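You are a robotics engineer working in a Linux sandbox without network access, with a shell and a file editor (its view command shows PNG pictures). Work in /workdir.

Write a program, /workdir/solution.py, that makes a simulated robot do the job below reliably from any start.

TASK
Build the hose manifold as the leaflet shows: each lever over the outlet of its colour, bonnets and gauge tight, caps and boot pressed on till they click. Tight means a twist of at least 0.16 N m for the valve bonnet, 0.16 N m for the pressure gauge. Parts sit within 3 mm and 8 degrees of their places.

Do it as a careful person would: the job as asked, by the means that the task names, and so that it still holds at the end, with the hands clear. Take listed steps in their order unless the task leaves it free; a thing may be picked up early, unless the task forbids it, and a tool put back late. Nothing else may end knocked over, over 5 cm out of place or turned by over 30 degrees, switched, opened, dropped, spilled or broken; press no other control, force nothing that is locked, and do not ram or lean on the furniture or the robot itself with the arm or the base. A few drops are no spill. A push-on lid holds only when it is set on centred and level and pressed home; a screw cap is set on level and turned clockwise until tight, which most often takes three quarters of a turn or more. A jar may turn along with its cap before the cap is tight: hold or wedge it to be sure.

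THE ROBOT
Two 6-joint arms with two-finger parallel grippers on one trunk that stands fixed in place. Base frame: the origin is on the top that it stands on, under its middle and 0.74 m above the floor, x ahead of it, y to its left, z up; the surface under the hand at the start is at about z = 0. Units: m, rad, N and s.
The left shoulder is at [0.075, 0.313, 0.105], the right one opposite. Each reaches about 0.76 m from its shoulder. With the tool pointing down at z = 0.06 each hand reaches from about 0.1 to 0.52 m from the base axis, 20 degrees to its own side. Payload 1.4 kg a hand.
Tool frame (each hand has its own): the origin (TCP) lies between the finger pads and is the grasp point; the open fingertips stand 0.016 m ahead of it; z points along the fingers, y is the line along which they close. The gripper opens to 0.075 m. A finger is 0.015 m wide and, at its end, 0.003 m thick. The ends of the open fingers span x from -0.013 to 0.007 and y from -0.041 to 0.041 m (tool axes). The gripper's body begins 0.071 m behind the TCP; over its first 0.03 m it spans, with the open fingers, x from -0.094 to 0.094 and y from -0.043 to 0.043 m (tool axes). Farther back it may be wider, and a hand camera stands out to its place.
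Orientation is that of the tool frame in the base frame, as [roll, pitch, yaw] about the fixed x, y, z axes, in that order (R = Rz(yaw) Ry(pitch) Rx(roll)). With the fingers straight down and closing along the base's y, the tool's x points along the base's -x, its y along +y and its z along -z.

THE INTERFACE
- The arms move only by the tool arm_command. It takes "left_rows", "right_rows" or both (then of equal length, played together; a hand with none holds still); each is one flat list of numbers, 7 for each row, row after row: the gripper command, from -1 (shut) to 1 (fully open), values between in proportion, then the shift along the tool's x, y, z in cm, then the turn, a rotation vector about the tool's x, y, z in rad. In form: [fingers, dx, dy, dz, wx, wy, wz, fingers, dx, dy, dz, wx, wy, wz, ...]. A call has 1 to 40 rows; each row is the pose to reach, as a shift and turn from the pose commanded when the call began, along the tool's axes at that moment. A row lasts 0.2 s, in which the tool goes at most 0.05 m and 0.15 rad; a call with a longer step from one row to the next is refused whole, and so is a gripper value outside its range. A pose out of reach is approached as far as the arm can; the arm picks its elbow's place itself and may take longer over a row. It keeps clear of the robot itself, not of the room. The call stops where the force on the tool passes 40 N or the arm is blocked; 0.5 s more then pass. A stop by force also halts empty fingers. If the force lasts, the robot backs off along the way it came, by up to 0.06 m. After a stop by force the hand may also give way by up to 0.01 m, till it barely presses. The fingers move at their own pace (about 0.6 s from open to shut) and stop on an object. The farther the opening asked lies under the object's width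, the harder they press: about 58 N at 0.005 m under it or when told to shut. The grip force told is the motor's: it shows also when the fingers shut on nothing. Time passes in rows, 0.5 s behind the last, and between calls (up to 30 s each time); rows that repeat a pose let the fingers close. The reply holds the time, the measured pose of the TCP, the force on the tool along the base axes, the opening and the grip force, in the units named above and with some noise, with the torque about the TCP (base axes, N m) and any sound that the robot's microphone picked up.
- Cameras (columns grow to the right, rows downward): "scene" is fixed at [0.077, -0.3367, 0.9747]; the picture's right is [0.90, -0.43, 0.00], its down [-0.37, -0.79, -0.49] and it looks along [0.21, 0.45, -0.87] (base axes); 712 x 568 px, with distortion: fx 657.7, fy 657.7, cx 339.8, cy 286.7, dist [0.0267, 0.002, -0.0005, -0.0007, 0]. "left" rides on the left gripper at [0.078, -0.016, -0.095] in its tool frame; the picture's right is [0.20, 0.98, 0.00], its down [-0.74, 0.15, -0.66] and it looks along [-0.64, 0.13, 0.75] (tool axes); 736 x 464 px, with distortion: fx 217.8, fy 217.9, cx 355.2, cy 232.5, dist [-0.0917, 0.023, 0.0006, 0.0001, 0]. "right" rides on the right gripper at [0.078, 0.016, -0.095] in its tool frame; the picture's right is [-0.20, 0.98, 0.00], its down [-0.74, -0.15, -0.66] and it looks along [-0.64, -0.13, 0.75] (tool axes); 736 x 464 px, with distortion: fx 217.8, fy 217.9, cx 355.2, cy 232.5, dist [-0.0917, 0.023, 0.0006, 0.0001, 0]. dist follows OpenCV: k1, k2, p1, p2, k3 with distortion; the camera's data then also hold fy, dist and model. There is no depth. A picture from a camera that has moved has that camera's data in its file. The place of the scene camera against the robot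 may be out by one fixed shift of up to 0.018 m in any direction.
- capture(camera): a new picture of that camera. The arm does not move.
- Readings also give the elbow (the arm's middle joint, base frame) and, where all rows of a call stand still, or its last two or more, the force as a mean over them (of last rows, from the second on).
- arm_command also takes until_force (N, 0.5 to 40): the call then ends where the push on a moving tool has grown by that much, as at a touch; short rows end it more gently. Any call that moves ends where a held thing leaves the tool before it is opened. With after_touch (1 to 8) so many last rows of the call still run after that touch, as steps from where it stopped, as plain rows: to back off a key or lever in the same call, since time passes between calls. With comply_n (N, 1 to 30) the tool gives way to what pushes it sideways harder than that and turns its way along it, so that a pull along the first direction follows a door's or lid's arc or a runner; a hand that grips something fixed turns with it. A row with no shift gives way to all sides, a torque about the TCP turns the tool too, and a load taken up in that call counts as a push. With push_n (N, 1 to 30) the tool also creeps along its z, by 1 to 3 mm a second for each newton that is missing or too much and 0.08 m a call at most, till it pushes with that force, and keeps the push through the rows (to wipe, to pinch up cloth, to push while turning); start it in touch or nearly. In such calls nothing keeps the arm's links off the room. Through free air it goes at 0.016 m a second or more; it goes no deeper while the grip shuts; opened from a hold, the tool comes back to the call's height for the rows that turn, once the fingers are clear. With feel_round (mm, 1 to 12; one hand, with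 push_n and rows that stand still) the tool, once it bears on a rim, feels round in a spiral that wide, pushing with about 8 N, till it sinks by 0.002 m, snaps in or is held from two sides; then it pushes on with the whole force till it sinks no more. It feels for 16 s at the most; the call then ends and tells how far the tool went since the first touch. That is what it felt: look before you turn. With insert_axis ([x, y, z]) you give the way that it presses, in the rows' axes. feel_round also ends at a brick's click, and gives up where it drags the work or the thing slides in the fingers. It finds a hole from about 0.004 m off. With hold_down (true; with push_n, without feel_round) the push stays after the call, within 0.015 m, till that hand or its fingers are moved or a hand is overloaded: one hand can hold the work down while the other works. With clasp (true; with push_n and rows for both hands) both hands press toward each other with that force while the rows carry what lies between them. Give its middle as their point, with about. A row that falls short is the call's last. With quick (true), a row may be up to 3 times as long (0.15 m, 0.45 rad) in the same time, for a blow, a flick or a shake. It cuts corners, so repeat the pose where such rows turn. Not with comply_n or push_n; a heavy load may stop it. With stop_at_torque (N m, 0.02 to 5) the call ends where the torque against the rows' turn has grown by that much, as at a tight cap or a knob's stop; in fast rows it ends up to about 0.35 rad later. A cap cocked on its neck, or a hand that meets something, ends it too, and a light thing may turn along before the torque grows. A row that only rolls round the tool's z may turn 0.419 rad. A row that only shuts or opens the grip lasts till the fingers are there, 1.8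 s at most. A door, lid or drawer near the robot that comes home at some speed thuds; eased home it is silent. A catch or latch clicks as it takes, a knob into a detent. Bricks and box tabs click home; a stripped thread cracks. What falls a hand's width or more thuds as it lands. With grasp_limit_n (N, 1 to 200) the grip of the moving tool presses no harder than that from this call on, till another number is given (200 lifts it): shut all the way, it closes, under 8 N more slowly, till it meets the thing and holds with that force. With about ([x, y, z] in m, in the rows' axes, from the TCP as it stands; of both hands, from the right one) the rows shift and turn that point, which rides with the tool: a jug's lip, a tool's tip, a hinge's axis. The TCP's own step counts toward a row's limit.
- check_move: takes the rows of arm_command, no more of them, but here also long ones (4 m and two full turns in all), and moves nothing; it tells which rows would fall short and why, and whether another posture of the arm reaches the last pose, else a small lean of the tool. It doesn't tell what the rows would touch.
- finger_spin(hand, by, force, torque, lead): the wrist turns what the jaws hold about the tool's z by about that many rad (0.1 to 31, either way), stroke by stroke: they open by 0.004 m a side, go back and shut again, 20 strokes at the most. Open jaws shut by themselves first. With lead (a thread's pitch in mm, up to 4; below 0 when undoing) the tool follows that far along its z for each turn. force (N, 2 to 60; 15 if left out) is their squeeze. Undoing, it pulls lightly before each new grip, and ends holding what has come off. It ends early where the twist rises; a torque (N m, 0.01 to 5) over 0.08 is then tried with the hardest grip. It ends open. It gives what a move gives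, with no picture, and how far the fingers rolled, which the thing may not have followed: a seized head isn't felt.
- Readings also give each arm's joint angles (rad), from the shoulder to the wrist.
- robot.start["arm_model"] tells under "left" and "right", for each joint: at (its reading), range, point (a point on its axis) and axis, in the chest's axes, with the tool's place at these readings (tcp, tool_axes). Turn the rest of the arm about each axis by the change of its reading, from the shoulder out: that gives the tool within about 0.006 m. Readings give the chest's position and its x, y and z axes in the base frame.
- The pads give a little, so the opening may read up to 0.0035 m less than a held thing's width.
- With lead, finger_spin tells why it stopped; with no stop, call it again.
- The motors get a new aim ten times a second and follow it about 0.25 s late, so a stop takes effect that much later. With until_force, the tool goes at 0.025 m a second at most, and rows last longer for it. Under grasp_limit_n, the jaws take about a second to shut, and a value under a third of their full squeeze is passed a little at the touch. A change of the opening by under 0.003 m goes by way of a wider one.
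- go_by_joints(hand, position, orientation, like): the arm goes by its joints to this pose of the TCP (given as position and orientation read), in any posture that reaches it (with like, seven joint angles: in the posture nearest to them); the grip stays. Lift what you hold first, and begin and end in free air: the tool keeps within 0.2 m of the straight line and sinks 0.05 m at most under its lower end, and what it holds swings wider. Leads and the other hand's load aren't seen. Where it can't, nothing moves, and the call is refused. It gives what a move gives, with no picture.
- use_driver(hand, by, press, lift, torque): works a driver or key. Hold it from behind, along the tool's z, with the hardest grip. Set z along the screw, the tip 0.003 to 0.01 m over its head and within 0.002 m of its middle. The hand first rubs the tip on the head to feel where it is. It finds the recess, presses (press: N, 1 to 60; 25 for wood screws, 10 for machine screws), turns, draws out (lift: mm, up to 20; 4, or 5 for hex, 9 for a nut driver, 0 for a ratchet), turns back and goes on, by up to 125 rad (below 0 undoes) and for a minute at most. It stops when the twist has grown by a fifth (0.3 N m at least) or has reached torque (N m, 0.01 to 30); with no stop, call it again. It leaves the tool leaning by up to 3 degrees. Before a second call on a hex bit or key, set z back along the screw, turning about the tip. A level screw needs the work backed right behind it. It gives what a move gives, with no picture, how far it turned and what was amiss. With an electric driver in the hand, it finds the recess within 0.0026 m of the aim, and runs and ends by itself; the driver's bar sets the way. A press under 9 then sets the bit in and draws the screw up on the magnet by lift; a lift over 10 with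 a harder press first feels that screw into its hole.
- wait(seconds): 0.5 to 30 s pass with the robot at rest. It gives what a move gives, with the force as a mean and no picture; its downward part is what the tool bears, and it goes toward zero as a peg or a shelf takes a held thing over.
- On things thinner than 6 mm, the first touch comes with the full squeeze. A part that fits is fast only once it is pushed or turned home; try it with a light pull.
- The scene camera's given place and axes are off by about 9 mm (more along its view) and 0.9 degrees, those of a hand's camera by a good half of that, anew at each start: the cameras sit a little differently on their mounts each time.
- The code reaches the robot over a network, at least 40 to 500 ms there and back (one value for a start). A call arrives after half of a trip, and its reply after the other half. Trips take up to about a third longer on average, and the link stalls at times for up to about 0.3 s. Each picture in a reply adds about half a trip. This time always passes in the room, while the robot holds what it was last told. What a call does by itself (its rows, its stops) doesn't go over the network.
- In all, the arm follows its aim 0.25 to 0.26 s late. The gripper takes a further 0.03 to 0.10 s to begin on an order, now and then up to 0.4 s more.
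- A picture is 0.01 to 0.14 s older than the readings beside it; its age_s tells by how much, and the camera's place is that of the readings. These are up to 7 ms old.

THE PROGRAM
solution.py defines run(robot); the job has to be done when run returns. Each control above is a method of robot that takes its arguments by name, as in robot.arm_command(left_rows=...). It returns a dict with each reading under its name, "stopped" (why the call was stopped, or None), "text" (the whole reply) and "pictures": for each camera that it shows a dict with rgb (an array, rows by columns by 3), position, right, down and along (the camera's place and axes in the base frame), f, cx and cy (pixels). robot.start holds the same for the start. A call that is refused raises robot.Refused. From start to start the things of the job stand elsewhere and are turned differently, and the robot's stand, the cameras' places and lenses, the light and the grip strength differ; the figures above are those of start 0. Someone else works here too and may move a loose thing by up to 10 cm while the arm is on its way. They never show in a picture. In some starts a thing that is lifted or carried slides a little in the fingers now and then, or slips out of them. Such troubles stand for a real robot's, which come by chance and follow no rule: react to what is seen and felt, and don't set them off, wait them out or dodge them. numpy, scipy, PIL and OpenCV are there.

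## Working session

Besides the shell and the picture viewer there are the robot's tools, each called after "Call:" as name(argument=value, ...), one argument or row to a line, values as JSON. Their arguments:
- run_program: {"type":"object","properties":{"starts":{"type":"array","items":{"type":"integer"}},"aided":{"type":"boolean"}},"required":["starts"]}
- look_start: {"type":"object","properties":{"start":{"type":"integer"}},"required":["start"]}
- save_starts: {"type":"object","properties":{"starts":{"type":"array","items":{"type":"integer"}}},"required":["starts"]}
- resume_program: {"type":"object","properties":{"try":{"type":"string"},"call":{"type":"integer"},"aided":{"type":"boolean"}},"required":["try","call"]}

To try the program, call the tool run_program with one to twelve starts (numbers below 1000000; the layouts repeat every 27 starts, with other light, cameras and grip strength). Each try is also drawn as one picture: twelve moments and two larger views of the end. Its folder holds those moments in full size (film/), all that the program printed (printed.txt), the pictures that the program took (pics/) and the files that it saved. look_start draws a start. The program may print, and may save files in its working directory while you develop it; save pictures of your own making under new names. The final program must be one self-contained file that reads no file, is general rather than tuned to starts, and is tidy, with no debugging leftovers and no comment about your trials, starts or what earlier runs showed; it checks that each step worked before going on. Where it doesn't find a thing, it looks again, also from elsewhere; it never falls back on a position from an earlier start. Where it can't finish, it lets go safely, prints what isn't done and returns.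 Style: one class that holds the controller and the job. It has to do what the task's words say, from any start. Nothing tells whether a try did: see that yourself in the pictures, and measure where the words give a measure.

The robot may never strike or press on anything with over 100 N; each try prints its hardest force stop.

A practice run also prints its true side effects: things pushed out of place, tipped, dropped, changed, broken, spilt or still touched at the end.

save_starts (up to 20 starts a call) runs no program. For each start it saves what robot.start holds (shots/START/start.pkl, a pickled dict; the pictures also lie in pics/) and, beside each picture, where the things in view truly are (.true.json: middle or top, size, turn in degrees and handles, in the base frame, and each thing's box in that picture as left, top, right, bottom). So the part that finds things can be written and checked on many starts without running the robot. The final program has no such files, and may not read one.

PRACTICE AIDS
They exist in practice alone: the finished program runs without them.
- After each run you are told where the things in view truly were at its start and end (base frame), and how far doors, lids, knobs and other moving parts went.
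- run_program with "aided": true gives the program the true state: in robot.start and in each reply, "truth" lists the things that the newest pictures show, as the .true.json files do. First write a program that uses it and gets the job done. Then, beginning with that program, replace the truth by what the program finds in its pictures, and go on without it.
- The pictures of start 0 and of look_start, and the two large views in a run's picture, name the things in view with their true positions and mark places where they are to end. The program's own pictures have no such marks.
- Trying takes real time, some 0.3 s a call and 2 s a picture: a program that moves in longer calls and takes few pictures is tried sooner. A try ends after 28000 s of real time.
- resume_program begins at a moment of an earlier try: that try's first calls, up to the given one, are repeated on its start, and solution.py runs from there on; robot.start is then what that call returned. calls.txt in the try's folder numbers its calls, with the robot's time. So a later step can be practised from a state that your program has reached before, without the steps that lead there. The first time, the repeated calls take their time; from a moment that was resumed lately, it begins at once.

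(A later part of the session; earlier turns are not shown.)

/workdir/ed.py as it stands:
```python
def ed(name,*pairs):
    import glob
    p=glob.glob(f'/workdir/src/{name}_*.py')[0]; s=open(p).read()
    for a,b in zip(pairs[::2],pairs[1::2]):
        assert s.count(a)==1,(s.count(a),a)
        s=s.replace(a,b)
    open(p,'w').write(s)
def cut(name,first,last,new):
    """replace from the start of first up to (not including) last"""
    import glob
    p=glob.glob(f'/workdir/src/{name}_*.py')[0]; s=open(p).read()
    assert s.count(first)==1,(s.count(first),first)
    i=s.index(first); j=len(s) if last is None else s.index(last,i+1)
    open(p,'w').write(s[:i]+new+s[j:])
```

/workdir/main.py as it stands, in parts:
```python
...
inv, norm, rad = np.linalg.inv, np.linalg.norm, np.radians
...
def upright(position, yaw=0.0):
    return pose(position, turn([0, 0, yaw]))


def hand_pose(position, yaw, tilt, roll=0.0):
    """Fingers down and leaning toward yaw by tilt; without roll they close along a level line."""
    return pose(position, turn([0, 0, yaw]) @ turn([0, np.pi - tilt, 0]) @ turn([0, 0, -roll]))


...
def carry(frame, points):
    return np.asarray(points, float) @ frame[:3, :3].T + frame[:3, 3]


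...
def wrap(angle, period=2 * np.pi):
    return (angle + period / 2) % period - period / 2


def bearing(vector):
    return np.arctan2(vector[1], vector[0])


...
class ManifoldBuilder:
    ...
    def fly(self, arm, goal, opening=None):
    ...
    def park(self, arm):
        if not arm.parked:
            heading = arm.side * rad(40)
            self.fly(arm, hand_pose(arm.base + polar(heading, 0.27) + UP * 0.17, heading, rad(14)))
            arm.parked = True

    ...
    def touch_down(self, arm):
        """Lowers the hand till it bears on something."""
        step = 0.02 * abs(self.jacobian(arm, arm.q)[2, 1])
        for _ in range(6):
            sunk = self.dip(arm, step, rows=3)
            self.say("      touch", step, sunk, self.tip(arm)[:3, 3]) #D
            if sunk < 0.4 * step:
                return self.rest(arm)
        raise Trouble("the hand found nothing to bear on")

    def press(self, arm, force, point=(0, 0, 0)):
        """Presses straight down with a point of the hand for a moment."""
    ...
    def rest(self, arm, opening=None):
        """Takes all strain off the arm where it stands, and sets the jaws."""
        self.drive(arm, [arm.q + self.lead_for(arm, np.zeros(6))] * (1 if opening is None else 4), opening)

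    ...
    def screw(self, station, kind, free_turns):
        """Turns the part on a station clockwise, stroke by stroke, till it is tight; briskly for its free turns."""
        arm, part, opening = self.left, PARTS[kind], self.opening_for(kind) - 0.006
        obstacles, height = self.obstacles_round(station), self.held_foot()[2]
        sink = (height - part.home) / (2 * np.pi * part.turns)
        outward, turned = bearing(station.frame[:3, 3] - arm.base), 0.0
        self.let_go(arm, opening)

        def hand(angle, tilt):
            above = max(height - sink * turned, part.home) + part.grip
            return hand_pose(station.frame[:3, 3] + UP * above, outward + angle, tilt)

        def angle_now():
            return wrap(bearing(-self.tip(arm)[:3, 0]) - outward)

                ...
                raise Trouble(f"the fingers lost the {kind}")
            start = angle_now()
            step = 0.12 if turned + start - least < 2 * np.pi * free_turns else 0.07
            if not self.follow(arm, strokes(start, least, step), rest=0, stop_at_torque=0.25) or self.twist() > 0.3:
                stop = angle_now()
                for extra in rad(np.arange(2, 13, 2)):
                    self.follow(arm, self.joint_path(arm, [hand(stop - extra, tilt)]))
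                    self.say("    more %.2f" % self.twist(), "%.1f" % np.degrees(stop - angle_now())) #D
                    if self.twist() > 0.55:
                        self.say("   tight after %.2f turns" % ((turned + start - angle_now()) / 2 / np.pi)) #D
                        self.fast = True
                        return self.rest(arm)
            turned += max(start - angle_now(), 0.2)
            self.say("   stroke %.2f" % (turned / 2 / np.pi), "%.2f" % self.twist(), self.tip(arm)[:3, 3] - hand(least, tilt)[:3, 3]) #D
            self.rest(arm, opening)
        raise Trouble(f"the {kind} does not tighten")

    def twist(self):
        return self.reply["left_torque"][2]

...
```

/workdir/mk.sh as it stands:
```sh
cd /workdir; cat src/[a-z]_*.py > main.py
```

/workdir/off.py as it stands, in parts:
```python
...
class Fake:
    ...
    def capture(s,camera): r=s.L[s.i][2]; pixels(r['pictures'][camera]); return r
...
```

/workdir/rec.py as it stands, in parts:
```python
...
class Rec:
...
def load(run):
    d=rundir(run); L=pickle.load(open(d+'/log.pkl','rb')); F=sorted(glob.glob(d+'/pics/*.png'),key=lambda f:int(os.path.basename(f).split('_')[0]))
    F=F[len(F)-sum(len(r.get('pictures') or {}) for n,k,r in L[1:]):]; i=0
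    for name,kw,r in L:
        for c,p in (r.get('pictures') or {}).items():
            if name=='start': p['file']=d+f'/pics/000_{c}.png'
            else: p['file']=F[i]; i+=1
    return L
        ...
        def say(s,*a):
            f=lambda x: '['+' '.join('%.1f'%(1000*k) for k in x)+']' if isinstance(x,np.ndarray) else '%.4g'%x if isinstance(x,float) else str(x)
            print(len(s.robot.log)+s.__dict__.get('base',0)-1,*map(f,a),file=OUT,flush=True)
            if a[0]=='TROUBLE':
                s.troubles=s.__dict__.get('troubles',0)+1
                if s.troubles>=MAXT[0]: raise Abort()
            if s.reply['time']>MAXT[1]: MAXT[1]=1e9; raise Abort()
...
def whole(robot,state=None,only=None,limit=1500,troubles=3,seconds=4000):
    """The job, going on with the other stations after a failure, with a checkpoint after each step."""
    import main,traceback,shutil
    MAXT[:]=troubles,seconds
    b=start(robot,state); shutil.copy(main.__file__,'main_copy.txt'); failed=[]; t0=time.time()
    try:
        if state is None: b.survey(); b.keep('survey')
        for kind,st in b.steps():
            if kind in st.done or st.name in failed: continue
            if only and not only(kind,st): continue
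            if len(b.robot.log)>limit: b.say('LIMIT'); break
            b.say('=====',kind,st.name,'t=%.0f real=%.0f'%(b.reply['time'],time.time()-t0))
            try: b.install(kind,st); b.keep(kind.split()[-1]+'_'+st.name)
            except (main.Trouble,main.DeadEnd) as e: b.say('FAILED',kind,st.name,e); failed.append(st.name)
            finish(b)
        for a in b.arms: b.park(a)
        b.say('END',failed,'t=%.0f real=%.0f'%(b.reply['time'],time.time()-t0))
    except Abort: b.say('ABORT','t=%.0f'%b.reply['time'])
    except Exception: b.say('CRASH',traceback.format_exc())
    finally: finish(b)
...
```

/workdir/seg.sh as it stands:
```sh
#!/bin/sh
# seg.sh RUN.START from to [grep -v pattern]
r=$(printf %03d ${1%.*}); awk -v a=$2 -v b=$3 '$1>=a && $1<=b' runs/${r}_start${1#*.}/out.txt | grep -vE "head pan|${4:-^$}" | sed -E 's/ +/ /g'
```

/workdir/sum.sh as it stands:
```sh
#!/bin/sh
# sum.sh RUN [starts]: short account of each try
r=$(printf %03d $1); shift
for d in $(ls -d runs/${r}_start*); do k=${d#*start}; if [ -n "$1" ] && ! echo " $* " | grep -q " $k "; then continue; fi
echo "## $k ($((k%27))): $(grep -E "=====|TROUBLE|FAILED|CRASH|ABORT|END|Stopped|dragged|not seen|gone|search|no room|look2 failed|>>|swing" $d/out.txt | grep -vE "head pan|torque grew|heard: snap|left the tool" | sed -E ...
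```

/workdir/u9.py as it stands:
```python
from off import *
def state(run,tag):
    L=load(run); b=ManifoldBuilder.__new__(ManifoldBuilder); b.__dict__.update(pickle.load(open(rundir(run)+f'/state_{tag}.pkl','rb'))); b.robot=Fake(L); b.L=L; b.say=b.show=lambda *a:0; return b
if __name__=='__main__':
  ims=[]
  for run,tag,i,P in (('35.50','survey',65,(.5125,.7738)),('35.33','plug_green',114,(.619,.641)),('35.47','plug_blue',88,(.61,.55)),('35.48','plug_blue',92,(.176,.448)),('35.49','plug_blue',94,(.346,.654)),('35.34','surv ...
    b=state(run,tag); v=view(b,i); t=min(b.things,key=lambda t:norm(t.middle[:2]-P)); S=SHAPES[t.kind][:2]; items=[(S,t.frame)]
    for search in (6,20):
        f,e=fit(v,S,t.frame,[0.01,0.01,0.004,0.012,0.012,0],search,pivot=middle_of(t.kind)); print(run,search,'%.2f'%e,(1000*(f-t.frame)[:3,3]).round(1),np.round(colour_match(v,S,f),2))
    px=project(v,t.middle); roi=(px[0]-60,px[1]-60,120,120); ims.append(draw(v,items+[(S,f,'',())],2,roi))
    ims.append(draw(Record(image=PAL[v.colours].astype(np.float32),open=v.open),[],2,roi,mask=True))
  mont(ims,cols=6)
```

```bash
cd /workdir; cat > p4.py <<'EOF'
from ed import *
ed('e','''        outward, turned = bearing(station.frame[:3, 3] - arm.base), 0.0
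''','''        outward, turned, enough = bearing(station.frame[:3, 3] - arm.base), 0.0, 0.55
''','''                    if self.twist() > 0.55:''','''                    if self.twist() > enough:''',
'''                        return self.rest(arm)
            turned +=''','''                        return self.rest(arm)
                if self.twist() > 0.3:  # the fingers slip before the twist is that high
                    enough = max(enough - 0.08, 0.33)
            turned +=''')
s=open('rec.py').read()
s=s.replace('''        for a in b.arms: b.park(a)
''','''        if 'truth' in b.robot.start:
            f=b.valves[1].frame[:3,3]; b.fly(b.left,main.hand_pose(f*[0.9,1,1]+[0,0,0.2],main.bearing(f-b.left.base),0.2),0.075); T=b.robot.capture(camera='left')['truth']
            B=next(t for t in T if 'body' in t['name']); F=np.linalg.inv(main.upright(np.array(B['centre'])*[1,1,0],np.radians(B['yaw']+90)))
            b.say('FINAL',' '.join('%s(%.0f,%.0f,%.0f%s%s)'%(t['name'].split()[-1],*main.carry(F,t['centre'])*1000,',y%.0f'%np.degrees(main.wrap(np.radians(t['yaw']-B['yaw']))) if 'lever' in t['name'] else '',',t%d'%t['tilt'] if t['tilt']>2 else '') for t in sorted(T,key=lambda t:t['name']) if t['centre'][2]>0.06))
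        for a in b.arms: b.park(a)
''')
open('rec.py','w').write(s)
EOF
python3 p4.py; sh mk.sh; cat > fin.py <<'EOF'
"""main.py without its development lines"""
import sys
s=''.join(l for l in open('/workdir/main.py') if not l.rstrip().endswith('#D'))
compile(s,'x','exec'); open(sys.argv[1] if len(sys.argv)>1 else '/workdir/final.py','w').write(s)
EOF
python3 fin.py; wc final.py; python3 -m pyflakes final.py 2>&1 | head; export OMP_NUM_THREADS=1 OPENBLAS_NUM_THREADS=1; cat u1.py | head -30; cat > solution.py <<'EOF'
import sys; sys.path.insert(0,'/workdir')
from main import *
import rec
def run(robot): rec.whole(robot, troubles=7, seconds=3600, limit=2500)
EOF
```

```text
 1716 11496 95477 final.py
python3.13: No module named pyflakes
"""offline dry plan of the whole job"""
from t7 import *
def dry(k):
    b=loaded(k); b.clears_itself=lambda a,h: True; out=[]; t0=time.time(); tmax=0
    for kind,st in b.steps():
        t=time.time()
        try:
            if 'lever' in kind:
                st.heading=b.lever_heading(kind,st); d=np.degrees(wrap(st.heading-bearing(-b.body[:3,0])))
                if abs(d)>1: out.append('%s:h%.0f'%(kind[:4],d))
            for n in range(4):
                wanted = 1 if st is b.port or "lever" in kind else sum(kind not in v.done for v in b.valves)
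                things = sorted((t for t in b.things if t.kind == kind), key=lambda t: -t.support)[:wanted]
                g=min(filter(None,(b.plan(t,st) for t in things)),key=lambda g:g.cost,default=None)
                if g is None: out.append('%s:NONE(%d/%d)'%(kind[:4],len(things),wanted)); break
                b.things=without(b.things,g.thing); hand,inh=b.grasp_poses(g,g.thing.frame)
                note=''
                if g.room<0.005: note+='r%.1f'%(g.room*1000)
                if b.near_base(g.arm,hand): note+='N'
                if g.heading is not None:
                    if note: out.append('%s:%s'%(kind[:4],note))
                    break
                out.append('%s:%s%s%s'%(kind[:4],g.arm.name[0].upper(),'%.0f'%np.degrees(g.tilt) if g.tilt>rad(31) or g.tilt<0 else '',note))
                g.arm.held=Record(kind=kind,frame=inh,width=0)
                try: f=b.free_place(g.arm)
                finally: g.arm.held=None
                b.enter_thing(kind,f,10)
            else: out.append(kind+':LOOP')
        except (Trouble,DeadEnd) as e: out.append('!!%s'%e)
        st.solids=st.solids+placed(shape_of(kind),upright(UP*PARTS[kind].home,np.pi)); st.done.append(kind); tmax=max(tmax,time.time()-t)
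```

```bash
cd /workdir; export OMP_NUM_THREADS=1 OPENBLAS_NUM_THREADS=1; sed -i 's/b.clears_itself=lambda a,h: True/b.room_by_robot=lambda a,h: 1; b.tried=[]/; s/g=min(filter(None,(b.plan(t,st) for t in things)),key=lambda g:g.cost,default=None)/g=b.plan(things,st)/; /b.near_base/d' u1.py; timeout 500 python3 u1.py 5 7 12 16 2>&1 | tail -8 | cut -c1-400
```

```text
5 7s/2 gaug:R coll:R coll:R43 blue:R yell:R gree:L cap:r1.5
7 6s/2 ring:r4.8 ring:NONE(0/1) bonn:NONE(1/1) coll:R40 coll:NONE(1/1) yell:R
12 4s/1 plug:L37 blue:R yell:R cap:R
16 2s/0 yell:R gree:R
```

Call:
run_program(
  starts=[86,87,88,89,91,93,94,98,102,105],
  aided=true,
)

```text
start 86: the program ran to its end; ended at 2128 s after 1140 calls; force stops 0; side effects: none; picture: runs/038_start86/film.png
truly, at the start (base frame, m): manifold body middle [0.43, 0.206, 0.04], turned -90.0 degrees; valve plug middle [0.529, 0.446, 0.052], turned -98.0 degrees; gland ring middle [0.361, 0.394, 0.007], turned 14.0 degrees; spacer collar middle [0.298, 0.047, 0.005], turned -19.0 degrees; valve lever middle [0.165, -0.084, 0.008], turned 5.0 degrees; valve plug middle [0.434, 0.394, 0.052], turned 21.0 degrees; gland ring middle [0.313, 0.492, 0.007], turned -6.0 degrees; spacer collar middle [0.29, -0.32, 0.005], turned -179.0 degrees; valve lever middle [0.482, -0.177, 0.008], turned 118.0 degrees; valve plug middle [0.49, 0.383, 0.052], turned -100.0 degrees; gland ring middle [0.539, 0.603, 0.007], turned 68.0 degrees; spacer collar middle [0.571, 0.076, 0.005], turned 35.0 degrees; valve lever middle [0.439, -0.057, 0.008], turned -20.0 degrees; valve bonnet middle [0.258, 0.39, 0.011], turned 127.0 degrees; stem cap middle [0.329, -0.041, 0.007], turned 130.0 degrees; valve bonnet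 middle [0.444, 0.598, 0.011], turned -94.0 degrees
truly, at the end (base frame, m): manifold body middle [0.43, 0.206, 0.04], turned -90.0 degrees; valve plug middle [0.401, 0.301, 0.068], turned -115.0 degrees; spacer collar middle [0.4, 0.111, 0.088], turned 26.0 degrees; valve lever middle [0.165, -0.084, 0.008], turned 5.0 degrees; spacer collar middle [0.4, 0.206, 0.088], turned -63.0 degrees; valve lever middle [0.364, 0.206, 0.099], turned -90.0 degrees; spacer collar middle [0.594, 0.115, 0.005], turned 36.0 degrees; valve lever middle [0.363, 0.111, 0.099], turned -90.0 degrees; valve bonnet middle [0.4, 0.207, 0.073], turned 106.0 degrees; stem cap middle [0.4, 0.111, 0.118], turned 153.0 degrees; valve bonnet middle [0.401, 0.302, 0.073], turned -113.0 degrees; stem cap middle [0.297, 0.128, 0.007], turned 166.0 degrees; valve bonnet middle [0.4, 0.112, 0.073], turned -124.0 degrees; stem cap middle [0.401, 0.206, 0.118], turned -170.0 degrees; pressure gauge middle [0.482, 0.206, 0.089], turned 10.0 degrees; gauge boot middle [0.482, 0.206, 0.101], turned 171.0 degrees
collar: the fingers did not get hold of the collar
collar: the fingers did not get hold of the collar
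collar: the fingers did not get hold of the collar

start 87: the program ran to its end; ended at 2930 s after 1757 calls; force stops 1, the hardest at 40 N; side effects: none; picture: runs/038_start87/film.png
truly, at the start (base frame, m): manifold body middle [0.454, 0.225, 0.04], turned 177.0 degrees; valve plug middle [0.171, 0.214, 0.052], turned -111.0 degrees; gland ring middle [0.53, 0.494, 0.007], turned 19.0 degrees; spacer collar middle [0.23, -0.12, 0.005], turned 72.0 degrees; valve lever middle [0.144, -0.003, 0.008], turned 161.0 degrees; valve plug middle [0.341, 0.538, 0.052], turned -95.0 degrees; gland ring middle [0.452, 0.375, 0.007], turned -88.0 degrees; spacer collar middle [0.323, 0.028, 0.005], turned 78.0 degrees; valve lever middle [0.276, 0.083, 0.008], turned 90.0 degrees; valve plug middle [0.677, 0.577, 0.052], turned 128.0 degrees; gland ring middle [0.63, 0.642, 0.007], turned 21.0 degrees; spacer collar middle [0.411, -0.096, 0.005], turned 108.0 degrees; valve lever middle [0.449, 0.011, 0.008], turned -49.0 degrees; valve bonnet middle [0.311, 0.629, 0.011], turned -118.0 degrees; stem cap middle [0.291, -0.069, 0.007], turned -67.0 degrees; valve bonnet middle [0.443, 0.598, 0.011], turned -88.0 degrees
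truly, at the end (base frame, m): manifold body middle [0.455, 0.225, 0.04], turned 177.0 degrees; spacer collar middle [0.362, 0.261, 0.088], turned 133.0 degrees; valve lever middle [0.554, 0.287, 0.099], turned 175.0 degrees; spacer collar middle [0.457, 0.256, 0.088], turned 118.0 degrees; valve lever middle [0.459, 0.293, 0.099], turned 177.0 degrees; spacer collar middle [0.552, 0.25, 0.088], turned 152.0 degrees; valve lever middle [0.363, 0.299, 0.099], turned 178.0 degrees; valve bonnet middle [0.457, 0.255, 0.073], turned -159.0 degrees; stem cap middle [0.551, 0.25, 0.118], turned -15.0 degrees; valve bonnet middle [0.362, 0.261, 0.073], turned -114.0 degrees; stem cap middle [0.457, 0.256, 0.118], turned 32.0 degrees; valve bonnet middle [0.552, 0.25, 0.073], turned 59.0 degrees; stem cap middle [0.362, 0.262, 0.118], turned -2.0 degrees; pressure gauge middle [0.1, 0.105, 0.019], turned 46.0 degrees; gauge boot middle [0.254, 0.206, 0.011], turned -31.0 degrees; gauge holder middle [0.27, 0.32, 0.01], turned -90.0 degrees
bonnet: the bonnet slipped out of the fingers
gauge: the fingers did not get hold of the gauge
gauge: the fingers did not get hold of the gauge
gauge: the fingers did not get hold of the gauge
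gauge: a place is out of reach

start 88: the program ran to its end; ended at 284 s after 246 calls; force stops 0; side effects: wt plug0 is still touched; picture: runs/038_start88/film.png
truly, at the start (base frame, m): manifold body middle [0.462, 0.313, 0.04], turned -87.0 degrees; valve plug middle [0.152, 0.332, 0.052], turned 139.0 degrees; gland ring middle [0.259, 0.173, 0.007], turned -87.0 degrees; spacer collar middle [0.32, 0.001, 0.005], turned 59.0 degrees; valve lever middle [0.375, 0.114, 0.008], turned 131.0 degrees; valve plug middle [0.359, 0.55, 0.052], turned 94.0 degrees; gland ring middle [0.534, 0.495, 0.007], turned -47.0 degrees; spacer collar middle [0.642, -0.021, 0.005], turned -151.0 degrees; valve lever middle [0.467, -0.093, 0.008], turned -94.0 degrees; valve plug middle [0.379, 0.485, 0.052], turned 140.0 degrees; gland ring middle [0.557, 0.752, 0.007], turned 110.0 degrees; spacer collar middle [0.626, -0.096, 0.005], turned -46.0 degrees; valve lever middle [0.483, 0.013, 0.008], turned 167.0 degrees; valve bonnet middle [0.338, 0.653, 0.011], turned -2.0 degrees; stem cap middle [0.373, -0.135, 0.007], turned 35.0 degrees; valve bonnet middle [0.702, 0.659, 0.011], turned 159.0 degrees
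truly, at the end (base frame, m): manifold body middle [0.462, 0.313, 0.04], turned -87.0 degrees; valve plug middle [0.153, 0.333, 0.136], turned 137.0 degrees; gland ring middle [0.259, 0.173, 0.007], turned -87.0 degrees; spacer collar middle [0.32, 0.001, 0.005], turned 59.0 degrees; valve lever middle [0.375, 0.114, 0.008], turned 131.0 degrees; valve plug middle [0.426, 0.406, 0.068], turned 70.0 degrees; gland ring middle [0.534, 0.495, 0.007], turned -47.0 degrees; spacer collar middle [0.642, -0.021, 0.005], turned -151.0 degrees; valve lever middle [0.467, -0.093, 0.008], turned -94.0 degrees; valve plug middle [0.436, 0.217, 0.068], turned 94.0 degrees; gland ring middle [0.557, 0.752, 0.007], turned 110.0 degrees; spacer collar middle [0.626, -0.096, 0.005], turned -46.0 degrees; valve lever middle [0.483, 0.013, 0.008], turned 167.0 degrees; valve bonnet middle [0.338, 0.653, 0.011], turned -2.0 degrees; stem cap middle [0.373, -0.135, 0.007], turned 35.0 degrees; valve bonnet middle [0.702, 0.659, 0.011], turned 159.0 degrees
plug: a place is out of reach
left hand: row 7 steps farther than a row can; nothing moved

start 89: the program ran to its end; ended at 2102 s after 1240 calls; force stops 0; side effects: none; picture: runs/038_start89/film.png
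truly, at the start (base frame, m): manifold body middle [0.468, 0.269, 0.04], turned -90.0 degrees; valve plug middle [0.34, 0.445, 0.052], turned 42.0 degrees; gland ring middle [0.312, 0.613, 0.007], turned -123.0 degrees; spacer collar middle [0.442, -0.001, 0.005], turned 39.0 degrees; valve lever middle [0.151, 0.018, 0.008], turned 136.0 degrees; valve plug middle [0.189, 0.296, 0.052], turned 150.0 degrees; gland ring middle [0.351, 0.691, 0.007], turned -107.0 degrees; spacer collar middle [0.285, 0.068, 0.005], turned -5.0 degrees; valve lever middle [0.362, -0.137, 0.008], turned -7.0 degrees; valve plug middle [0.317, 0.55, 0.052], turned -30.0 degrees; gland ring middle [0.208, 0.596, 0.007], turned 156.0 degrees; spacer collar middle [0.231, 0.069, 0.005], turned -80.0 degrees; valve lever middle [0.448, -0.115, 0.008], turned -107.0 degrees; valve bonnet middle [0.118, 0.418, 0.011], turned -84.0 degrees; valve bonnet middle [0.513, 0.702, 0.011], turned 83.0 degrees; stem cap middle [0.341, 0.081, 0.007], turned 16.0 degrees
truly, at the end (base frame, m): manifold body middle [0.468, 0.269, 0.04], turned -90.0 degrees; spacer collar middle [0.438, 0.174, 0.088], turned 57.0 degrees; valve lever middle [0.402, 0.363, 0.097], turned 90.0 degrees; spacer collar middle [0.438, 0.364, 0.088], turned 50.0 degrees; valve lever middle [0.401, 0.269, 0.099], turned -90.0 degrees; spacer collar middle [0.438, 0.269, 0.088], turned -62.0 degrees; valve lever middle [0.4, 0.174, 0.099], turned -90.0 degrees; valve bonnet middle [0.438, 0.269, 0.073], turned -91.0 degrees; stem cap middle [0.438, 0.269, 0.118], turned 75.0 degrees; valve bonnet middle [0.438, 0.364, 0.073], turned 67.0 degrees; stem cap middle [0.439, 0.363, 0.118], turned 63.0 degrees; valve bonnet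 middle [0.438, 0.174, 0.073], turned 37.0 degrees; stem cap middle [0.437, 0.174, 0.118], turned 11.0 degrees; pressure gauge middle [0.52, 0.269, 0.089], turned 72.0 degrees; gauge boot middle [0.52, 0.269, 0.101], turned 173.0 degrees; gauge holder middle [0.27, 0.32, 0.01], turned -90.0 degrees
green lever: the green lever slipped out of the fingers

start 91: the program ran to its end; ended at 2202 s after 1254 calls; force stops 0; side effects: none; picture: runs/038_start91/film.png
truly, at the start (base frame, m): manifold body middle [0.458, 0.251, 0.04], turned 2.0 degrees; valve plug middle [0.332, 0.037, 0.052], turned -143.0 degrees; gland ring middle [0.302, 0.424, 0.007], turned 46.0 degrees; spacer collar middle [0.503, 0.029, 0.005], turned -58.0 degrees; valve lever middle [0.386, -0.27, 0.008], turned 150.0 degrees; valve plug middle [0.381, 0.465, 0.052], turned -86.0 degrees; gland ring middle [0.485, 0.665, 0.007], turned -26.0 degrees; spacer collar middle [0.416, 0.096, 0.005], turned -88.0 degrees; valve lever middle [0.495, -0.167, 0.008], turned 59.0 degrees; valve plug middle [0.52, 0.587, 0.052], turned -77.0 degrees; gland ring middle [0.22, 0.439, 0.007], turned 130.0 degrees; spacer collar middle [0.533, -0.042, 0.005], turned 168.0 degrees; valve lever middle [0.207, -0.052, 0.008], turned 156.0 degrees; valve bonnet middle [0.481, 0.426, 0.011], turned 172.0 degrees; stem cap middle [0.416, 0.019, 0.007], turned -168.0 degrees; valve bonnet middle [0.302, 0.648, 0.011], turned 166.0 degrees
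truly, at the end (base frame, m): manifold body middle [0.458, 0.251, 0.04], turned 2.0 degrees; spacer collar middle [0.554, 0.224, 0.088], turned -20.0 degrees; valve lever middle [0.365, 0.181, 0.099], turned 1.0 degrees; spacer collar middle [0.459, 0.221, 0.088], turned -103.0 degrees; valve lever middle [0.46, 0.183, 0.099], turned 2.0 degrees; spacer collar middle [0.364, 0.218, 0.088], turned -174.0 degrees; valve lever middle [0.554, 0.186, 0.099], turned 2.0 degrees; valve bonnet middle [0.364, 0.218, 0.073], turned -98.0 degrees; stem cap middle [0.459, 0.221, 0.118], turned -141.0 degrees; valve bonnet middle [0.459, 0.221, 0.073], turned 121.0 degrees; stem cap middle [0.553, 0.224, 0.118], turned 142.0 degrees; valve bonnet middle [0.554, 0.224, 0.073], turned 162.0 degrees; stem cap middle [0.364, 0.218, 0.118], turned 162.0 degrees; pressure gauge middle [0.457, 0.303, 0.089], turned 42.0 degrees; gauge boot middle [0.457, 0.303, 0.101], turned -161.0 degrees; gauge holder middle [0.27, 0.27, 0.01], turned -90.0 degrees

start 93: the program ran to its end; ended at 2324 s after 1249 calls; force stops 0; side effects: none; picture: runs/038_start93/film.png
truly, at the start (base frame, m): manifold body middle [0.384, 0.28, 0.04], turned -93.0 degrees; valve plug middle [0.125, 0.17, 0.052], turned -167.0 degrees; gland ring middle [0.513, 0.594, 0.007], turned 158.0 degrees; spacer collar middle [0.228, -0.184, 0.005], turned -91.0 degrees; valve lever middle [0.054, 0.134, 0.008], turned -179.0 degrees; valve plug middle [0.538, 0.675, 0.052], turned -103.0 degrees; gland ring middle [0.121, 0.5, 0.007], turned -172.0 degrees; spacer collar middle [0.501, -0.089, 0.005], turned 177.0 degrees; valve lever middle [0.491, -0.015, 0.008], turned -52.0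 degrees; valve plug middle [0.465, 0.526, 0.052], turned 37.0 degrees; gland ring middle [0.218, 0.399, 0.007], turned -35.0 degrees; spacer collar middle [0.46, 0.057, 0.005], turned -75.0 degrees; valve lever middle [0.45, -0.187, 0.008], turned -93.0 degrees; valve bonnet middle [0.36, 0.627, 0.011], turned 45.0 degrees; stem cap middle [0.333, -0.046, 0.007], turned -150.0 degrees; valve bonnet middle [0.312, 0.495, 0.011], turned -168.0 degrees
truly, at the end (base frame, m): manifold body middle [0.384, 0.28, 0.04], turned -93.0 degrees; spacer collar middle [0.359, 0.377, 0.088], turned -4.0 degrees; valve lever middle [0.322, 0.379, 0.099], turned -93.0 degrees; spacer collar middle [0.354, 0.281, 0.088], turned -141.0 degrees; valve lever middle [0.316, 0.283, 0.099], turned -93.0 degrees; spacer collar middle [0.349, 0.187, 0.088], turned -81.0 degrees; valve lever middle [0.312, 0.189, 0.099], turned -93.0 degrees; valve bonnet middle [0.359, 0.377, 0.073], turned 29.0 degrees; stem cap middle [0.349, 0.187, 0.118], turned -121.0 degrees; valve bonnet middle [0.354, 0.282, 0.073], turned 167.0 degrees; stem cap middle [0.353, 0.281, 0.118], turned -8.0 degrees; valve bonnet middle [0.349, 0.187, 0.073], turned 142.0 degrees; stem cap middle [0.359, 0.377, 0.118], turned -76.0 degrees; pressure gauge middle [0.436, 0.277, 0.089], turned 159.0 degrees; gauge boot middle [0.436, 0.277, 0.101], turned -102.0 degrees; gauge holder middle [0.22, 0.32, 0.01], turned -90.0 degrees
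collar: the collar would not go on

start 94: the program ran to its end; ended at 2289 s after 1420 calls; force stops 0; side effects: none; picture: runs/038_start94/film.png
truly, at the start (base frame, m): manifold body middle [0.474, 0.2, 0.04], turned -88.0 degrees; valve plug middle [0.149, 0.292, 0.052], turned 91.0 degrees; gland ring middle [0.324, 0.465, 0.007], turned -163.0 degrees; spacer collar middle [0.292, 0.049, 0.005], turned -144.0 degrees; valve lever middle [0.227, -0.227, 0.008], turned -161.0 degrees; valve plug middle [0.358, 0.401, 0.052], turned 150.0 degrees; gland ring middle [0.264, 0.183, 0.007], turned -42.0 degrees; spacer collar middle [0.218, -0.06, 0.005], turned -44.0 degrees; valve lever middle [0.44, -0.28, 0.008], turned -23.0 degrees; valve plug middle [0.562, 0.451, 0.052], turned -115.0 degrees; gland ring middle [0.259, 0.392, 0.007], turned -110.0 degrees; spacer collar middle [0.471, 0.038, 0.005], turned -4.0 degrees; valve lever middle [0.513, -0.095, 0.008], turned -15.0 degrees; valve bonnet middle [0.442, 0.581, 0.011], turned -53.0 degrees; stem cap middle [0.316, -0.005, 0.007], turned -61.0 degrees; valve bonnet middle [0.167, 0.373, 0.011], turned -137.0 degrees
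truly, at the end (base frame, m): manifold body middle [0.474, 0.2, 0.04], turned -88.0 degrees; spacer collar middle [0.448, 0.104, 0.088], turned -126.0 degrees; valve lever middle [0.402, 0.291, 0.1], turned -87.0 degrees; spacer collar middle [0.444, 0.199, 0.088], turned 4.0 degrees; valve lever middle [0.407, 0.197, 0.099], turned -87.0 degrees; spacer collar middle [0.439, 0.293, 0.088], turned -47.0 degrees; valve lever middle [0.41, 0.102, 0.099], turned -87.0 degrees; valve bonnet middle [0.444, 0.198, 0.073], turned -86.0 degrees; stem cap middle [0.447, 0.104, 0.118], turned -38.0 degrees; valve bonnet middle [0.44, 0.293, 0.073], turned 176.0 degrees; stem cap middle [0.44, 0.293, 0.118], turned 155.0 degrees; valve bonnet middle [0.448, 0.103, 0.073], turned 68.0 degrees; stem cap middle [0.444, 0.199, 0.118], turned -166.0 degrees; pressure gauge middle [0.526, 0.202, 0.089], turned -132.0 degrees; gauge boot middle [0.526, 0.202, 0.101], turned -41.0 degrees; gauge holder middle [0.27, 0.27, 0.01], turned -90.0 degrees
plug: the plug slipped out of the fingers

start 98: the program ran to its end; ended at 2016 s after 1282 calls; force stops 0; side effects: none; picture: runs/038_start98/film.png
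truly, at the start (base frame, m): manifold body middle [0.397, 0.161, 0.04], turned -96.0 degrees; valve plug middle [0.493, 0.383, 0.052], turned 173.0 degrees; gland ring middle [0.472, 0.598, 0.007], turned 32.0 degrees; spacer collar middle [0.205, -0.185, 0.005], turned -79.0 degrees; valve lever middle [0.252, -0.065, 0.008], turned 113.0 degrees; valve plug middle [0.57, 0.527, 0.052], turned -42.0 degrees; gland ring middle [0.142, 0.414, 0.007], turned 45.0 degrees; spacer collar middle [0.579, -0.207, 0.005], turned 173.0 degrees; valve lever middle [0.316, -0.25, 0.008], turned -66.0 degrees; valve plug middle [0.293, 0.616, 0.052], turned 124.0 degrees; gland ring middle [0.236, 0.526, 0.007], turned 31.0 degrees; spacer collar middle [0.351, -0.097, 0.005], turned -28.0 degrees; valve lever middle [0.445, -0.087, 0.008], turned 38.0 degrees; valve bonnet middle [0.436, 0.531, 0.011], turned 1.0 degrees; stem cap middle [0.433, -0.176, 0.007], turned 93.0 degrees; valve bonnet middle [0.237, 0.423, 0.011], turned 177.0 degrees
truly, at the end (base frame, m): manifold body middle [0.397, 0.161, 0.04], turned -96.0 degrees; spacer collar middle [0.358, 0.069, 0.088], turned -47.0 degrees; valve lever middle [0.339, 0.263, 0.099], turned -96.0 degrees; spacer collar middle [0.377, 0.259, 0.088], turned -52.0 degrees; valve lever middle [0.33, 0.168, 0.099], turned -96.0 degrees; spacer collar middle [0.367, 0.164, 0.088], turned -65.0 degrees; valve lever middle [0.321, 0.073, 0.099], turned -96.0 degrees; valve bonnet middle [0.368, 0.164, 0.073], turned -37.0 degrees; stem cap middle [0.376, 0.259, 0.118], turned -141.0 degrees; valve bonnet middle [0.358, 0.069, 0.073], turned 124.0 degrees; stem cap middle [0.367, 0.165, 0.118], turned -153.0 degrees;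 valve bonnet middle [0.377, 0.259, 0.073], turned -135.0 degrees; stem cap middle [0.358, 0.069, 0.118], turned -14.0 degrees; pressure gauge middle [0.449, 0.156, 0.089], turned 50.0 degrees; gauge boot middle [0.449, 0.156, 0.101], turned -61.0 degrees; gauge holder middle [0.22, 0.27, 0.01], turned -90.0 degrees
collar: the collar would not go on

start 102: the program ran to its end; ended at 2034 s after 1118 calls; force stops 0; side effects: none; picture: runs/038_start102/film.png
truly, at the start (base frame, m): manifold body middle [0.409, 0.08, 0.04], turned -90.0 degrees; valve plug middle [0.443, 0.383, 0.052], turned -131.0 degrees; gland ring middle [0.173, 0.449, 0.007], turned -150.0 degrees; spacer collar middle [0.228, -0.196, 0.005], turned -151.0 degrees; valve lever middle [0.457, -0.315, 0.008], turned 167.0 degrees; valve plug middle [0.228, 0.001, 0.052], turned 118.0 degrees; gland ring middle [0.48, 0.318, 0.007], turned -171.0 degrees; spacer collar middle [0.388, -0.255, 0.005], turned -36.0 degrees; valve lever middle [0.231, -0.46, 0.008], turned -55.0 degrees; valve plug middle [0.258, 0.19, 0.052], turned 57.0 degrees; gland ring middle [0.544, 0.401, 0.007], turned 20.0 degrees; spacer collar middle [0.225, -0.325, 0.005], turned 82.0 degrees; valve lever middle [0.027, -0.133, 0.008], turned -51.0 degrees; valve bonnet middle [0.244, 0.37, 0.011], turned -116.0 degrees; stem cap middle [0.461, -0.43, 0.007], turned -56.0 degrees; valve bonnet middle [0.358, 0.369, 0.011], turned 52.0 degrees
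truly, at the end (base frame, m): manifold body middle [0.41, 0.08, 0.04], turned -90.0 degrees; spacer collar middle [0.38, -0.015, 0.088], turned -123.0 degrees; valve lever middle [0.343, 0.176, 0.099], turned -91.0 degrees; spacer collar middle [0.38, 0.08, 0.088], turned 41.0 degrees; valve lever middle [0.342, 0.081, 0.099], turned -90.0 degrees; spacer collar middle [0.38, 0.175, 0.088], turned -156.0 degrees; valve lever middle [0.342, -0.013, 0.099], turned -92.0 degrees; valve bonnet middle [0.38, 0.08, 0.073], turned -169.0 degrees; stem cap middle [0.38, 0.175, 0.118], turned 91.0 degrees; valve bonnet middle [0.379, -0.015, 0.073], turned 12.0 degrees; stem cap middle [0.379, -0.014, 0.118], turned 32.0 degrees; valve bonnet middle [0.38, 0.175, 0.073], turned -2.0 degrees; stem cap middle [0.379, 0.081, 0.118], turned 111.0 degrees; pressure gauge middle [0.462, 0.08, 0.089], turned -72.0 degrees; gauge boot middle [0.462, 0.08, 0.101], turned 45.0 degrees; gauge holder middle [0.22, 0.12, 0.01], turned -90.0 degrees

start 105: the program ran to its end; ended at 1978 s after 1200 calls; force stops 1, the hardest at 40 N; side effects: none; picture: runs/038_start105/film.png
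truly, at the start (base frame, m): manifold body middle [0.482, 0.199, 0.04], turned -91.0 degrees; valve plug middle [0.46, 0.568, 0.052], turned -123.0 degrees; gland ring middle [0.53, 0.592, 0.007], turned -117.0 degrees; spacer collar middle [0.53, 0.017, 0.005], turned 115.0 degrees; valve lever middle [0.557, -0.085, 0.008], turned -163.0 degrees; valve plug middle [0.179, 0.455, 0.052], turned 56.0 degrees; gland ring middle [0.53, 0.417, 0.007], turned -46.0 degrees; spacer collar middle [0.389, -0.154, 0.005], turned -82.0 degrees; valve lever middle [0.333, 0.011, 0.008], turned -80.0 degrees; valve plug middle [0.194, 0.518, 0.052], turned -177.0 degrees; gland ring middle [0.311, 0.173, 0.007], turned 125.0 degrees; spacer collar middle [0.472, -0.109, 0.005], turned 112.0 degrees; valve lever middle [0.182, -0.089, 0.008], turned -121.0 degrees; valve bonnet middle [0.268, 0.402, 0.011], turned -116.0 degrees; stem cap middle [0.238, 0.011, 0.007], turned 90.0 degrees; valve bonnet middle [0.321, 0.518, 0.011], turned -1.0 degrees
truly, at the end (base frame, m): manifold body middle [0.482, 0.199, 0.04], turned -91.0 degrees; spacer collar middle [0.454, 0.295, 0.088], turned 101.0 degrees; valve lever middle [0.416, 0.295, 0.099], turned -92.0 degrees; spacer collar middle [0.449, 0.105, 0.088], turned -52.0 degrees; valve lever middle [0.414, 0.201, 0.099], turned -91.0 degrees; spacer collar middle [0.451, 0.2, 0.088], turned 144.0 degrees; valve lever middle [0.412, 0.107, 0.099], turned -92.0 degrees; valve bonnet middle [0.449, 0.105, 0.073], turned -154.0 degrees; stem cap middle [0.449, 0.105, 0.118], turned 117.0 degrees; valve bonnet middle [0.452, 0.2, 0.073], turned -35.0 degrees; stem cap middle [0.453, 0.295, 0.118], turned 6.0 degrees; valve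 bonnet middle [0.454, 0.295, 0.073], turned -91.0 degrees; stem cap middle [0.451, 0.2, 0.118], turned 27.0 degrees; pressure gauge middle [0.534, 0.198, 0.089], turned 14.0 degrees; gauge boot middle [0.534, 0.198, 0.101], turned 46.0 degrees; gauge holder middle [0.27, 0.27, 0.01], turned -90.0 degrees
cap: the cap did not click
```

```bash
cd /workdir; ./sum.sh 38 | sed -E 's/[0-9]+ (plug|ring|bonnet|gauge|boot|collar|lever|cap)@/\1@/g'; grep -h FINAL runs/038*/out.txt
```

```text
## 102 (21): plug@131;plug@200;plug@234;ring@268;ring@320;ring@368;bonnet@424;bonnet@594;bonnet@775;gauge@953;boot@1164;collar@1206;collar@1249;collar@1349;lever@1455;lever@1581;lever@1690;cap@1800;cap@1837;cap@1929;1118 END [] t=2034;
## 105 (24): plug@130;plug@200;plug@238;ring@278;ring@326;ring@379;bonnet@422;bonnet@615;bonnet@800;gauge@966;boot@1215;collar@1264;collar@1318;collar@1393;lever@1440;lever@1513;lever@1568;cap@1716;1066 >> (left hand): the force on the tool passed its limit at 40 N (the reading;1067 TROUBLE the cap did not click;cap@1884;cap@1917;1200 END [] t=1978;
## 86 (5): plug@127;plug@191;plug@225;ring@258;ring@305;ring@349;bonnet@395;bonnet@579;bonnet@751;gauge@927;490 not seen;boot@1207;collar@1250;collar@1340;745 look2 failed;747 not seen;749 not seen;749 gone;collar@1444;802 TROUBLE the fingers did not get hold of the collar;837 TROUBLE the fingers did not get hold of the collar;874 TROUBLE the fingers did not get hold of the collar;885 gone;885 search collar;924 search collar;934 FAILED collar green no collar is within reach;lever@1779;lever@1921;cap@2046;cap@2079;1140 END ['green'] t=2128;
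## 87 (6): plug@132;plug@229;plug@278;ring@357;ring@432;ring@481;313 dragged;bonnet@568;423 >> heard: thud;423 TROUBLE the bonnet slipped out of the fingers;bonnet@938;bonnet@1127;648 search bonnet;gauge@1385;801 look2 failed;803 not seen;805 not seen;807 not seen;809 not seen;809 gone;847 not seen;901 not seen;903 not seen;926 not seen;928 not seen;933 look2 failed;935 not seen;937 not seen;942 look2 failed;947 TROUBLE the fingers did not get hold of the gauge;1018 not seen;1023 look2 failed;1025 not seen;1030 look2 failed;1034 TROUBLE the fingers did not get hold of the gauge;1068 not seen;1073 look2 failed;1075 not seen;1080 look2 failed;1084 TROUBLE the fingers did not get hold of the gauge;1102 not seen;1104 not seen;1106 not seen;1106 gone;1110 look2 failed;1112 not seen;1114 TROUBLE a place is out of reach;1129 not seen;1131 not seen;1133 not seen;1133 gone;1137 not seen;1139 not seen;1139 gone;1143 not seen;1150 search gauge;1228 not seen;1230 not seen;1232 not seen;1232 gone;1232 search gauge;1291 FAILED gauge port no gauge is within reach;collar@2214;1333 >> (left hand): the force on the tool passed its limit at 40 N (the reading;collar@2320;collar@2373;lever@2413;1447 look2 failed;1452 look2 failed;1490 swing 39.9;lever@2513;1577 swing 32.4;lever@2663;1646 swing 24.7;cap@2771;cap@2820;1692 gone;1694 gone;cap@2872;1757 END ['port'] t=2930;
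## 88 (7): plug@125;plug@190;plug@222;242 TROUBLE a place is out of reach;243 TROUBLE freeing row 7 steps farther than a row can; nothing moved;244 CRASH Traceback (most recent call last):;
## 89 (8): plug@130;plug@200;plug@232;ring@276;ring@367;ring@445;bonnet@497;bonnet@687;bonnet@884;gauge@1080;boot@1308;collar@1357;collar@1394;collar@1437;lever@1485;lever@1644;1000 TROUBLE the lever slipped out of the fingers;1018 search lever;lever@1868;cap@1978;cap@2011;cap@2048;1240 END [] t=2102;
## 91 (10): plug@136;plug@216;plug@253;ring@293;ring@344;ring@410;bonnet@467;bonnet@700;383 look2 failed;385 not seen;387 not seen;389 not seen;389 gone;bonnet@906;gauge@1100;610 look2 failed;614 look2 failed;boot@1330;collar@1382;collar@1433;collar@1476;lever@1529;946 swing -64.8;956 swing -4.6;963 swing -3.2;973 swing -3.1;lever@1741;1066 swing -48.3;lever@1908;1151 swing -48.0;cap@2062;cap@2110;cap@2158;1254 END [] t=2202;
## 93 (12): plug@144;plug@216;plug@270;ring@348;ring@400;ring@461;bonnet@516;bonnet@708;bonnet@898;gauge@1094;boot@1313;collar@1365;collar@1406;collar@1461;881 TROUBLE the collar would not go on;lever@1738;lever@1868;lever@1956;cap@2104;cap@2152;cap@2209;1249 END [] t=2324;
## 94 (13): plug@136;plug@207;plug@252;194 not seen;199 look2 failed;201 not seen;206 look2 failed;210 TROUBLE the plug slipped out of the fingers;219 search plug;311 look2 failed;315 look2 failed;ring@482;ring@547;ring@602;bonnet@649;bonnet@813;bonnet@981;gauge@1220;boot@1447;collar@1586;collar@1650;collar@1696;lever@1751;lever@1875;lever@2015;cap@2085;cap@2122;cap@2166;1420 END [] t=2289;
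## 98 (17): plug@121;plug@189;plug@230;120 not seen;ring@275;ring@318;ring@363;bonnet@417;bonnet@597;bonnet@778;gauge@952;601 look2 failed;606 look2 failed;boot@1162;collar@1197;722 look2 failed;724 not seen;726 not seen;728 not seen;728 gone;858 TROUBLE the collar would not go on;collar@1429;collar@1489;lever@1582;lever@1689;lever@1785;cap@1837;1173 look2 failed;1177 look2 failed;cap@1879;cap@1917;1282 END [] t=2016;
1117 FINAL ring(-30,96,71) ring(-31,-94,71) ring(-31,0,71) collar(-30,-95,88) collar(-30,0,88) collar(-30,95,88) cap(-30,95,118) bonnet(-30,0,73) bonnet(-31,-95,73) lever(-67,96,99,y-1,t4) lever(-68,1,99,y0,t4) lever(-68,-93,99,y-2,t4) plug(-31,-94,68) plug(-30,95,68) plug(-31,1,68)
1199 FINAL ring(-30,94,71) ring(-31,-95,71) ring(-30,0,71) collar(-30,95,88) collar(-31,-95,88) collar(-31,0,88) cap(-31,-95,118) bonnet(-31,-95,73) bonnet(-30,0,73) lever(-68,95,99,y-1,t4) lever(-68,1,99,y0,t4) lever(-68,-93,99,y-1,t4) plug(-31,-95,68) plug(-31,95,68) plug(-31,0,68)
1139 FINAL ring(-30,-95,71) ring(-29,1,71) ring(-29,96,71) collar(-30,-95,88) collar(-30,0,88) cap(-30,-95,118) bonnet(-30,1,73) bonnet(-29,96,73) lever(-66,0,99,y0,t4) lever(-67,-95,99,y0,t4) plug(-29,95,68) plug(-29,0,68) plug(-30,-95,68)
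1756 FINAL ring(-30,95,71) ring(-31,0,71) ring(-32,-95,71) collar(-31,-95,88) collar(-31,0,88) collar(-30,96,88) cap(-30,95,118) bonnet(-30,0,73) bonnet(-31,-95,73) lever(-67,96,99,y-2,t4) lever(-68,0,99,y0,t4) lever(-69,-96,99,y1,t4) plug(-31,0,68) plug(-30,95,68) plug(-32,-95,68)
1239 FINAL ring(-30,0,71) ring(-30,94,71) ring(-30,-95,71) collar(-30,-95,88) collar(-30,95,88) collar(-30,0,88) cap(-30,0,118) bonnet(-30,0,73) bonnet(-30,95,73) lever(-66,94,97,y-180,t176) lever(-67,0,99,y0,t4) lever(-68,-95,99,y0,t4) plug(-31,-95,68) plug(-30,0,68) plug(-29,94,68)
1253 FINAL ring(-30,-94,71) ring(-30,96,71) ring(-31,1,71) collar(-30,-95,88) collar(-30,0,88) collar(-30,95,88) cap(-30,0,118) bonnet(-30,95,73) bonnet(-30,0,73) lever(-67,95,99,y-1,t4) lever(-68,0,99,y0,t4) lever(-68,-94,99,y0,t4) plug(-30,-94,68) plug(-30,0,68) plug(-30,95,68)
1248 FINAL ring(-30,-95,71) ring(-30,96,71) collar(-30,96,88) collar(-30,-1,88) collar(-30,-95,88) cap(-30,-95,118) cap(-31,-1,118) bonnet(-30,96,73) bonnet(-30,0,73) bonnet(-30,-95,73) lever(-67,96,99,y0,t4) lever(-68,-1,99,y0,t4) lever(-67,-95,99,y0,t4) plug(-30,96,68) plug(-30,-95,68)
1419 FINAL ring(-30,0,71) ring(-30,-95,71) ring(-31,94,71) collar(-29,-95,88) collar(-30,0,88) collar(-32,94,88) cap(-30,-95,118) bonnet(-30,-1,73) bonnet(-31,94,73) lever(-69,93,100,y1,t4) lever(-67,-1,99,y1,t4) lever(-67,-96,99,y1,t4) plug(-31,94,68) plug(-30,-95,68) plug(-30,0,68)
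1281 FINAL ring(-30,-0,71) ring(-31,95,71) ring(-29,-96,71) collar(-29,-96,88) collar(-30,95,88) collar(-30,-0,88) cap(-31,95,118) bonnet(-29,-0,73) bonnet(-29,-96,73) lever(-68,95,99,y0,t4) lever(-67,-0,99,y0,t4) lever(-66,-95,99,y0,t4) plug(-29,-96,68) plug(-31,95,68) plug(-30,1,68)
```

```bash
cd /workdir; F="steer|touch 0|station|TRUTH|CHECK"; ./seg.sh 38.86 776 886 "$F" | cut -c1-120; echo; ./seg.sh 38.88 222 250 "$F|check" | cut -c1-170; tail -12 runs/038_start88/out.txt | cut -c1-150; python3 - <<'EOF'
from u9 import *
for k in (91,93,94,98,102):
    b=state('38.%d'%k,'boot_port'); P=[s.frame[:3,3] for s in (*b.valves,b.port)]; print(k,[round(1000*norm(P[i]-P[1]),1) for i in (0,2,3)],end=' ')
L=load('38.86')
for i in (776,781,784,802,806,816,819,837,841,853,856,874,878):
    print(i,L[i][0],[(t['centre'][:2]) for t in L[i][2].get('truth') or [] if 'collar' in t['name'] and t['centre'][0]>.5],end=' ')
EOF
```

```text
776 == checkpoint collar_yellow
776 ===== collar green t=1444 real=1743
776 pick collar right [579.9 74.9 4.5] yaw 15 tilt 43 skew 0 room 8 relay
779 look1 [3.0 7.3 0.0] 0.86
782 look2 [-0.1 -0.8 -0.0] 0.59 depth z 4.0
790 TOUCH right 11.7 r 0.63 [-10.9 -7.9 -5.1]
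800 TOUCH right 8.0 r 0.63 [1.0 1.2 -2.1]
801 width 0 [8.1 0.0 4.2]
802 TROUBLE the fingers did not get hold of the collar
811 pick collar right [579.3 75.1 4.5] yaw 15 tilt 43 skew 0 room 8 relay
814 look1 [-6.2 5.3 0.0] 0.92
817 look2 [-11.9 -11.4 -0.0] 0.76 depth z -3.6
827 TOUCH right 3.0 r 0.63 [-9.7 -7.2 -4.3]
835 TOUCH right -3.9 r 0.64 [4.3 5.1 0.7]
836 width 0 [2.4 0.0 5.0]
837 TROUBLE the fingers did not get hold of the collar
846 pick collar right [574.9 74.8 4.5] yaw 15 tilt 40 skew 0 room 6 relay
849 look1 [-2.7 11.0 0.0] 0.93
852 look2 [-9.3 -8.3 -0.0] 0.75 depth z -5.0
862 TOUCH right 5.1 r 0.64 [-12.3 -9.7 -6.8]
872 TOUCH right 1.2 r 0.64 [-2.3 0.0 -3.9]
873 width 0 [11.2 0.0 3.6]
874 TROUBLE the fingers did not get hold of the collar
883 pick collar left [571.4 77.9 4.5] yaw 60 tilt 37 skew 0 room 4 relay
885 gone
885 search collar

233 pick plug left [159.7 331.7 23.8] yaw 15 tilt -5 skew 0 room 9 relay
235 look1 [1.3 2.0 0.0] 0.44
237 look2 [-0.7 0.4 -0.0] 0.73 depth z 0.9
240 width 0.0129 [-14.6 -1.2 60.5]
242 held 0.89 [-14.0 -0.8 60.2] axis [26.1 10.9]
242 put down plug [160.0 600.0 0.0] 0 [0.0 0.0 1000.0]
242 TROUBLE a place is out of reach
243 put down plug [160.0 600.0 0.0] 0 [0.0 0.0 1000.0]
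243 TROUBLE freeing row 7 steps farther than a row can; nothing moved
244 CRASH Traceback (most recent call last):
           ~~~~~~~~~~^^^^^^^^^^^^^^^^^^^^^^^^^^^^^^^^^^^^^^^^^^^^^^^^^^
  File "/workdir/main.py", line 589, in drive
    reply = self.robot.arm_command(**self.rows_for(arm, rows[first:first + 40]), **options)
  File "/workdir/rec.py", line 9, in f
    r=getattr(s.r,name)(**kw); s.log.append((name,kw,s.strip(r))); return r
           ~~~~~~~~~~~~^^
Refused: row 7 steps farther than a row can; nothing moved

91 [np.float64(94.3), np.float64(96.4), np.float64(83.4)] 93 [np.float64(95.0), np.float64(94.5), np.float64(83.9)] 94 [np.float64(95.7), np.float64(95.1), np.float64(83.1)] 98 [np.float64(94.0), np.float64(95.3), np.float64(84.3)] 102 [np.float64(95.4), np.float64(94.7), np.float64(84.9)] 776 capture [[0.571, 0.076]] 781 arm_command [[0.571, 0.076]] 784 arm_command [[0.571, 0.076]] 802 arm_command [[0.572, 0.083]] 806 arm_command [[0.572, 0.083]] 816 arm_command [[0.572, 0.083]] 819 arm_command [[0.572, 0.083]] 837 arm_command [[0.574, 0.092]] 841 arm_command [[0.574, 0.092]] 853 arm_command [[0.574, 0.092]] 856 arm_command [[0.574, 0.092]] 874 arm_command [[0.594, 0.115]] 878 arm_command [[0.594, 0.115]] 
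```

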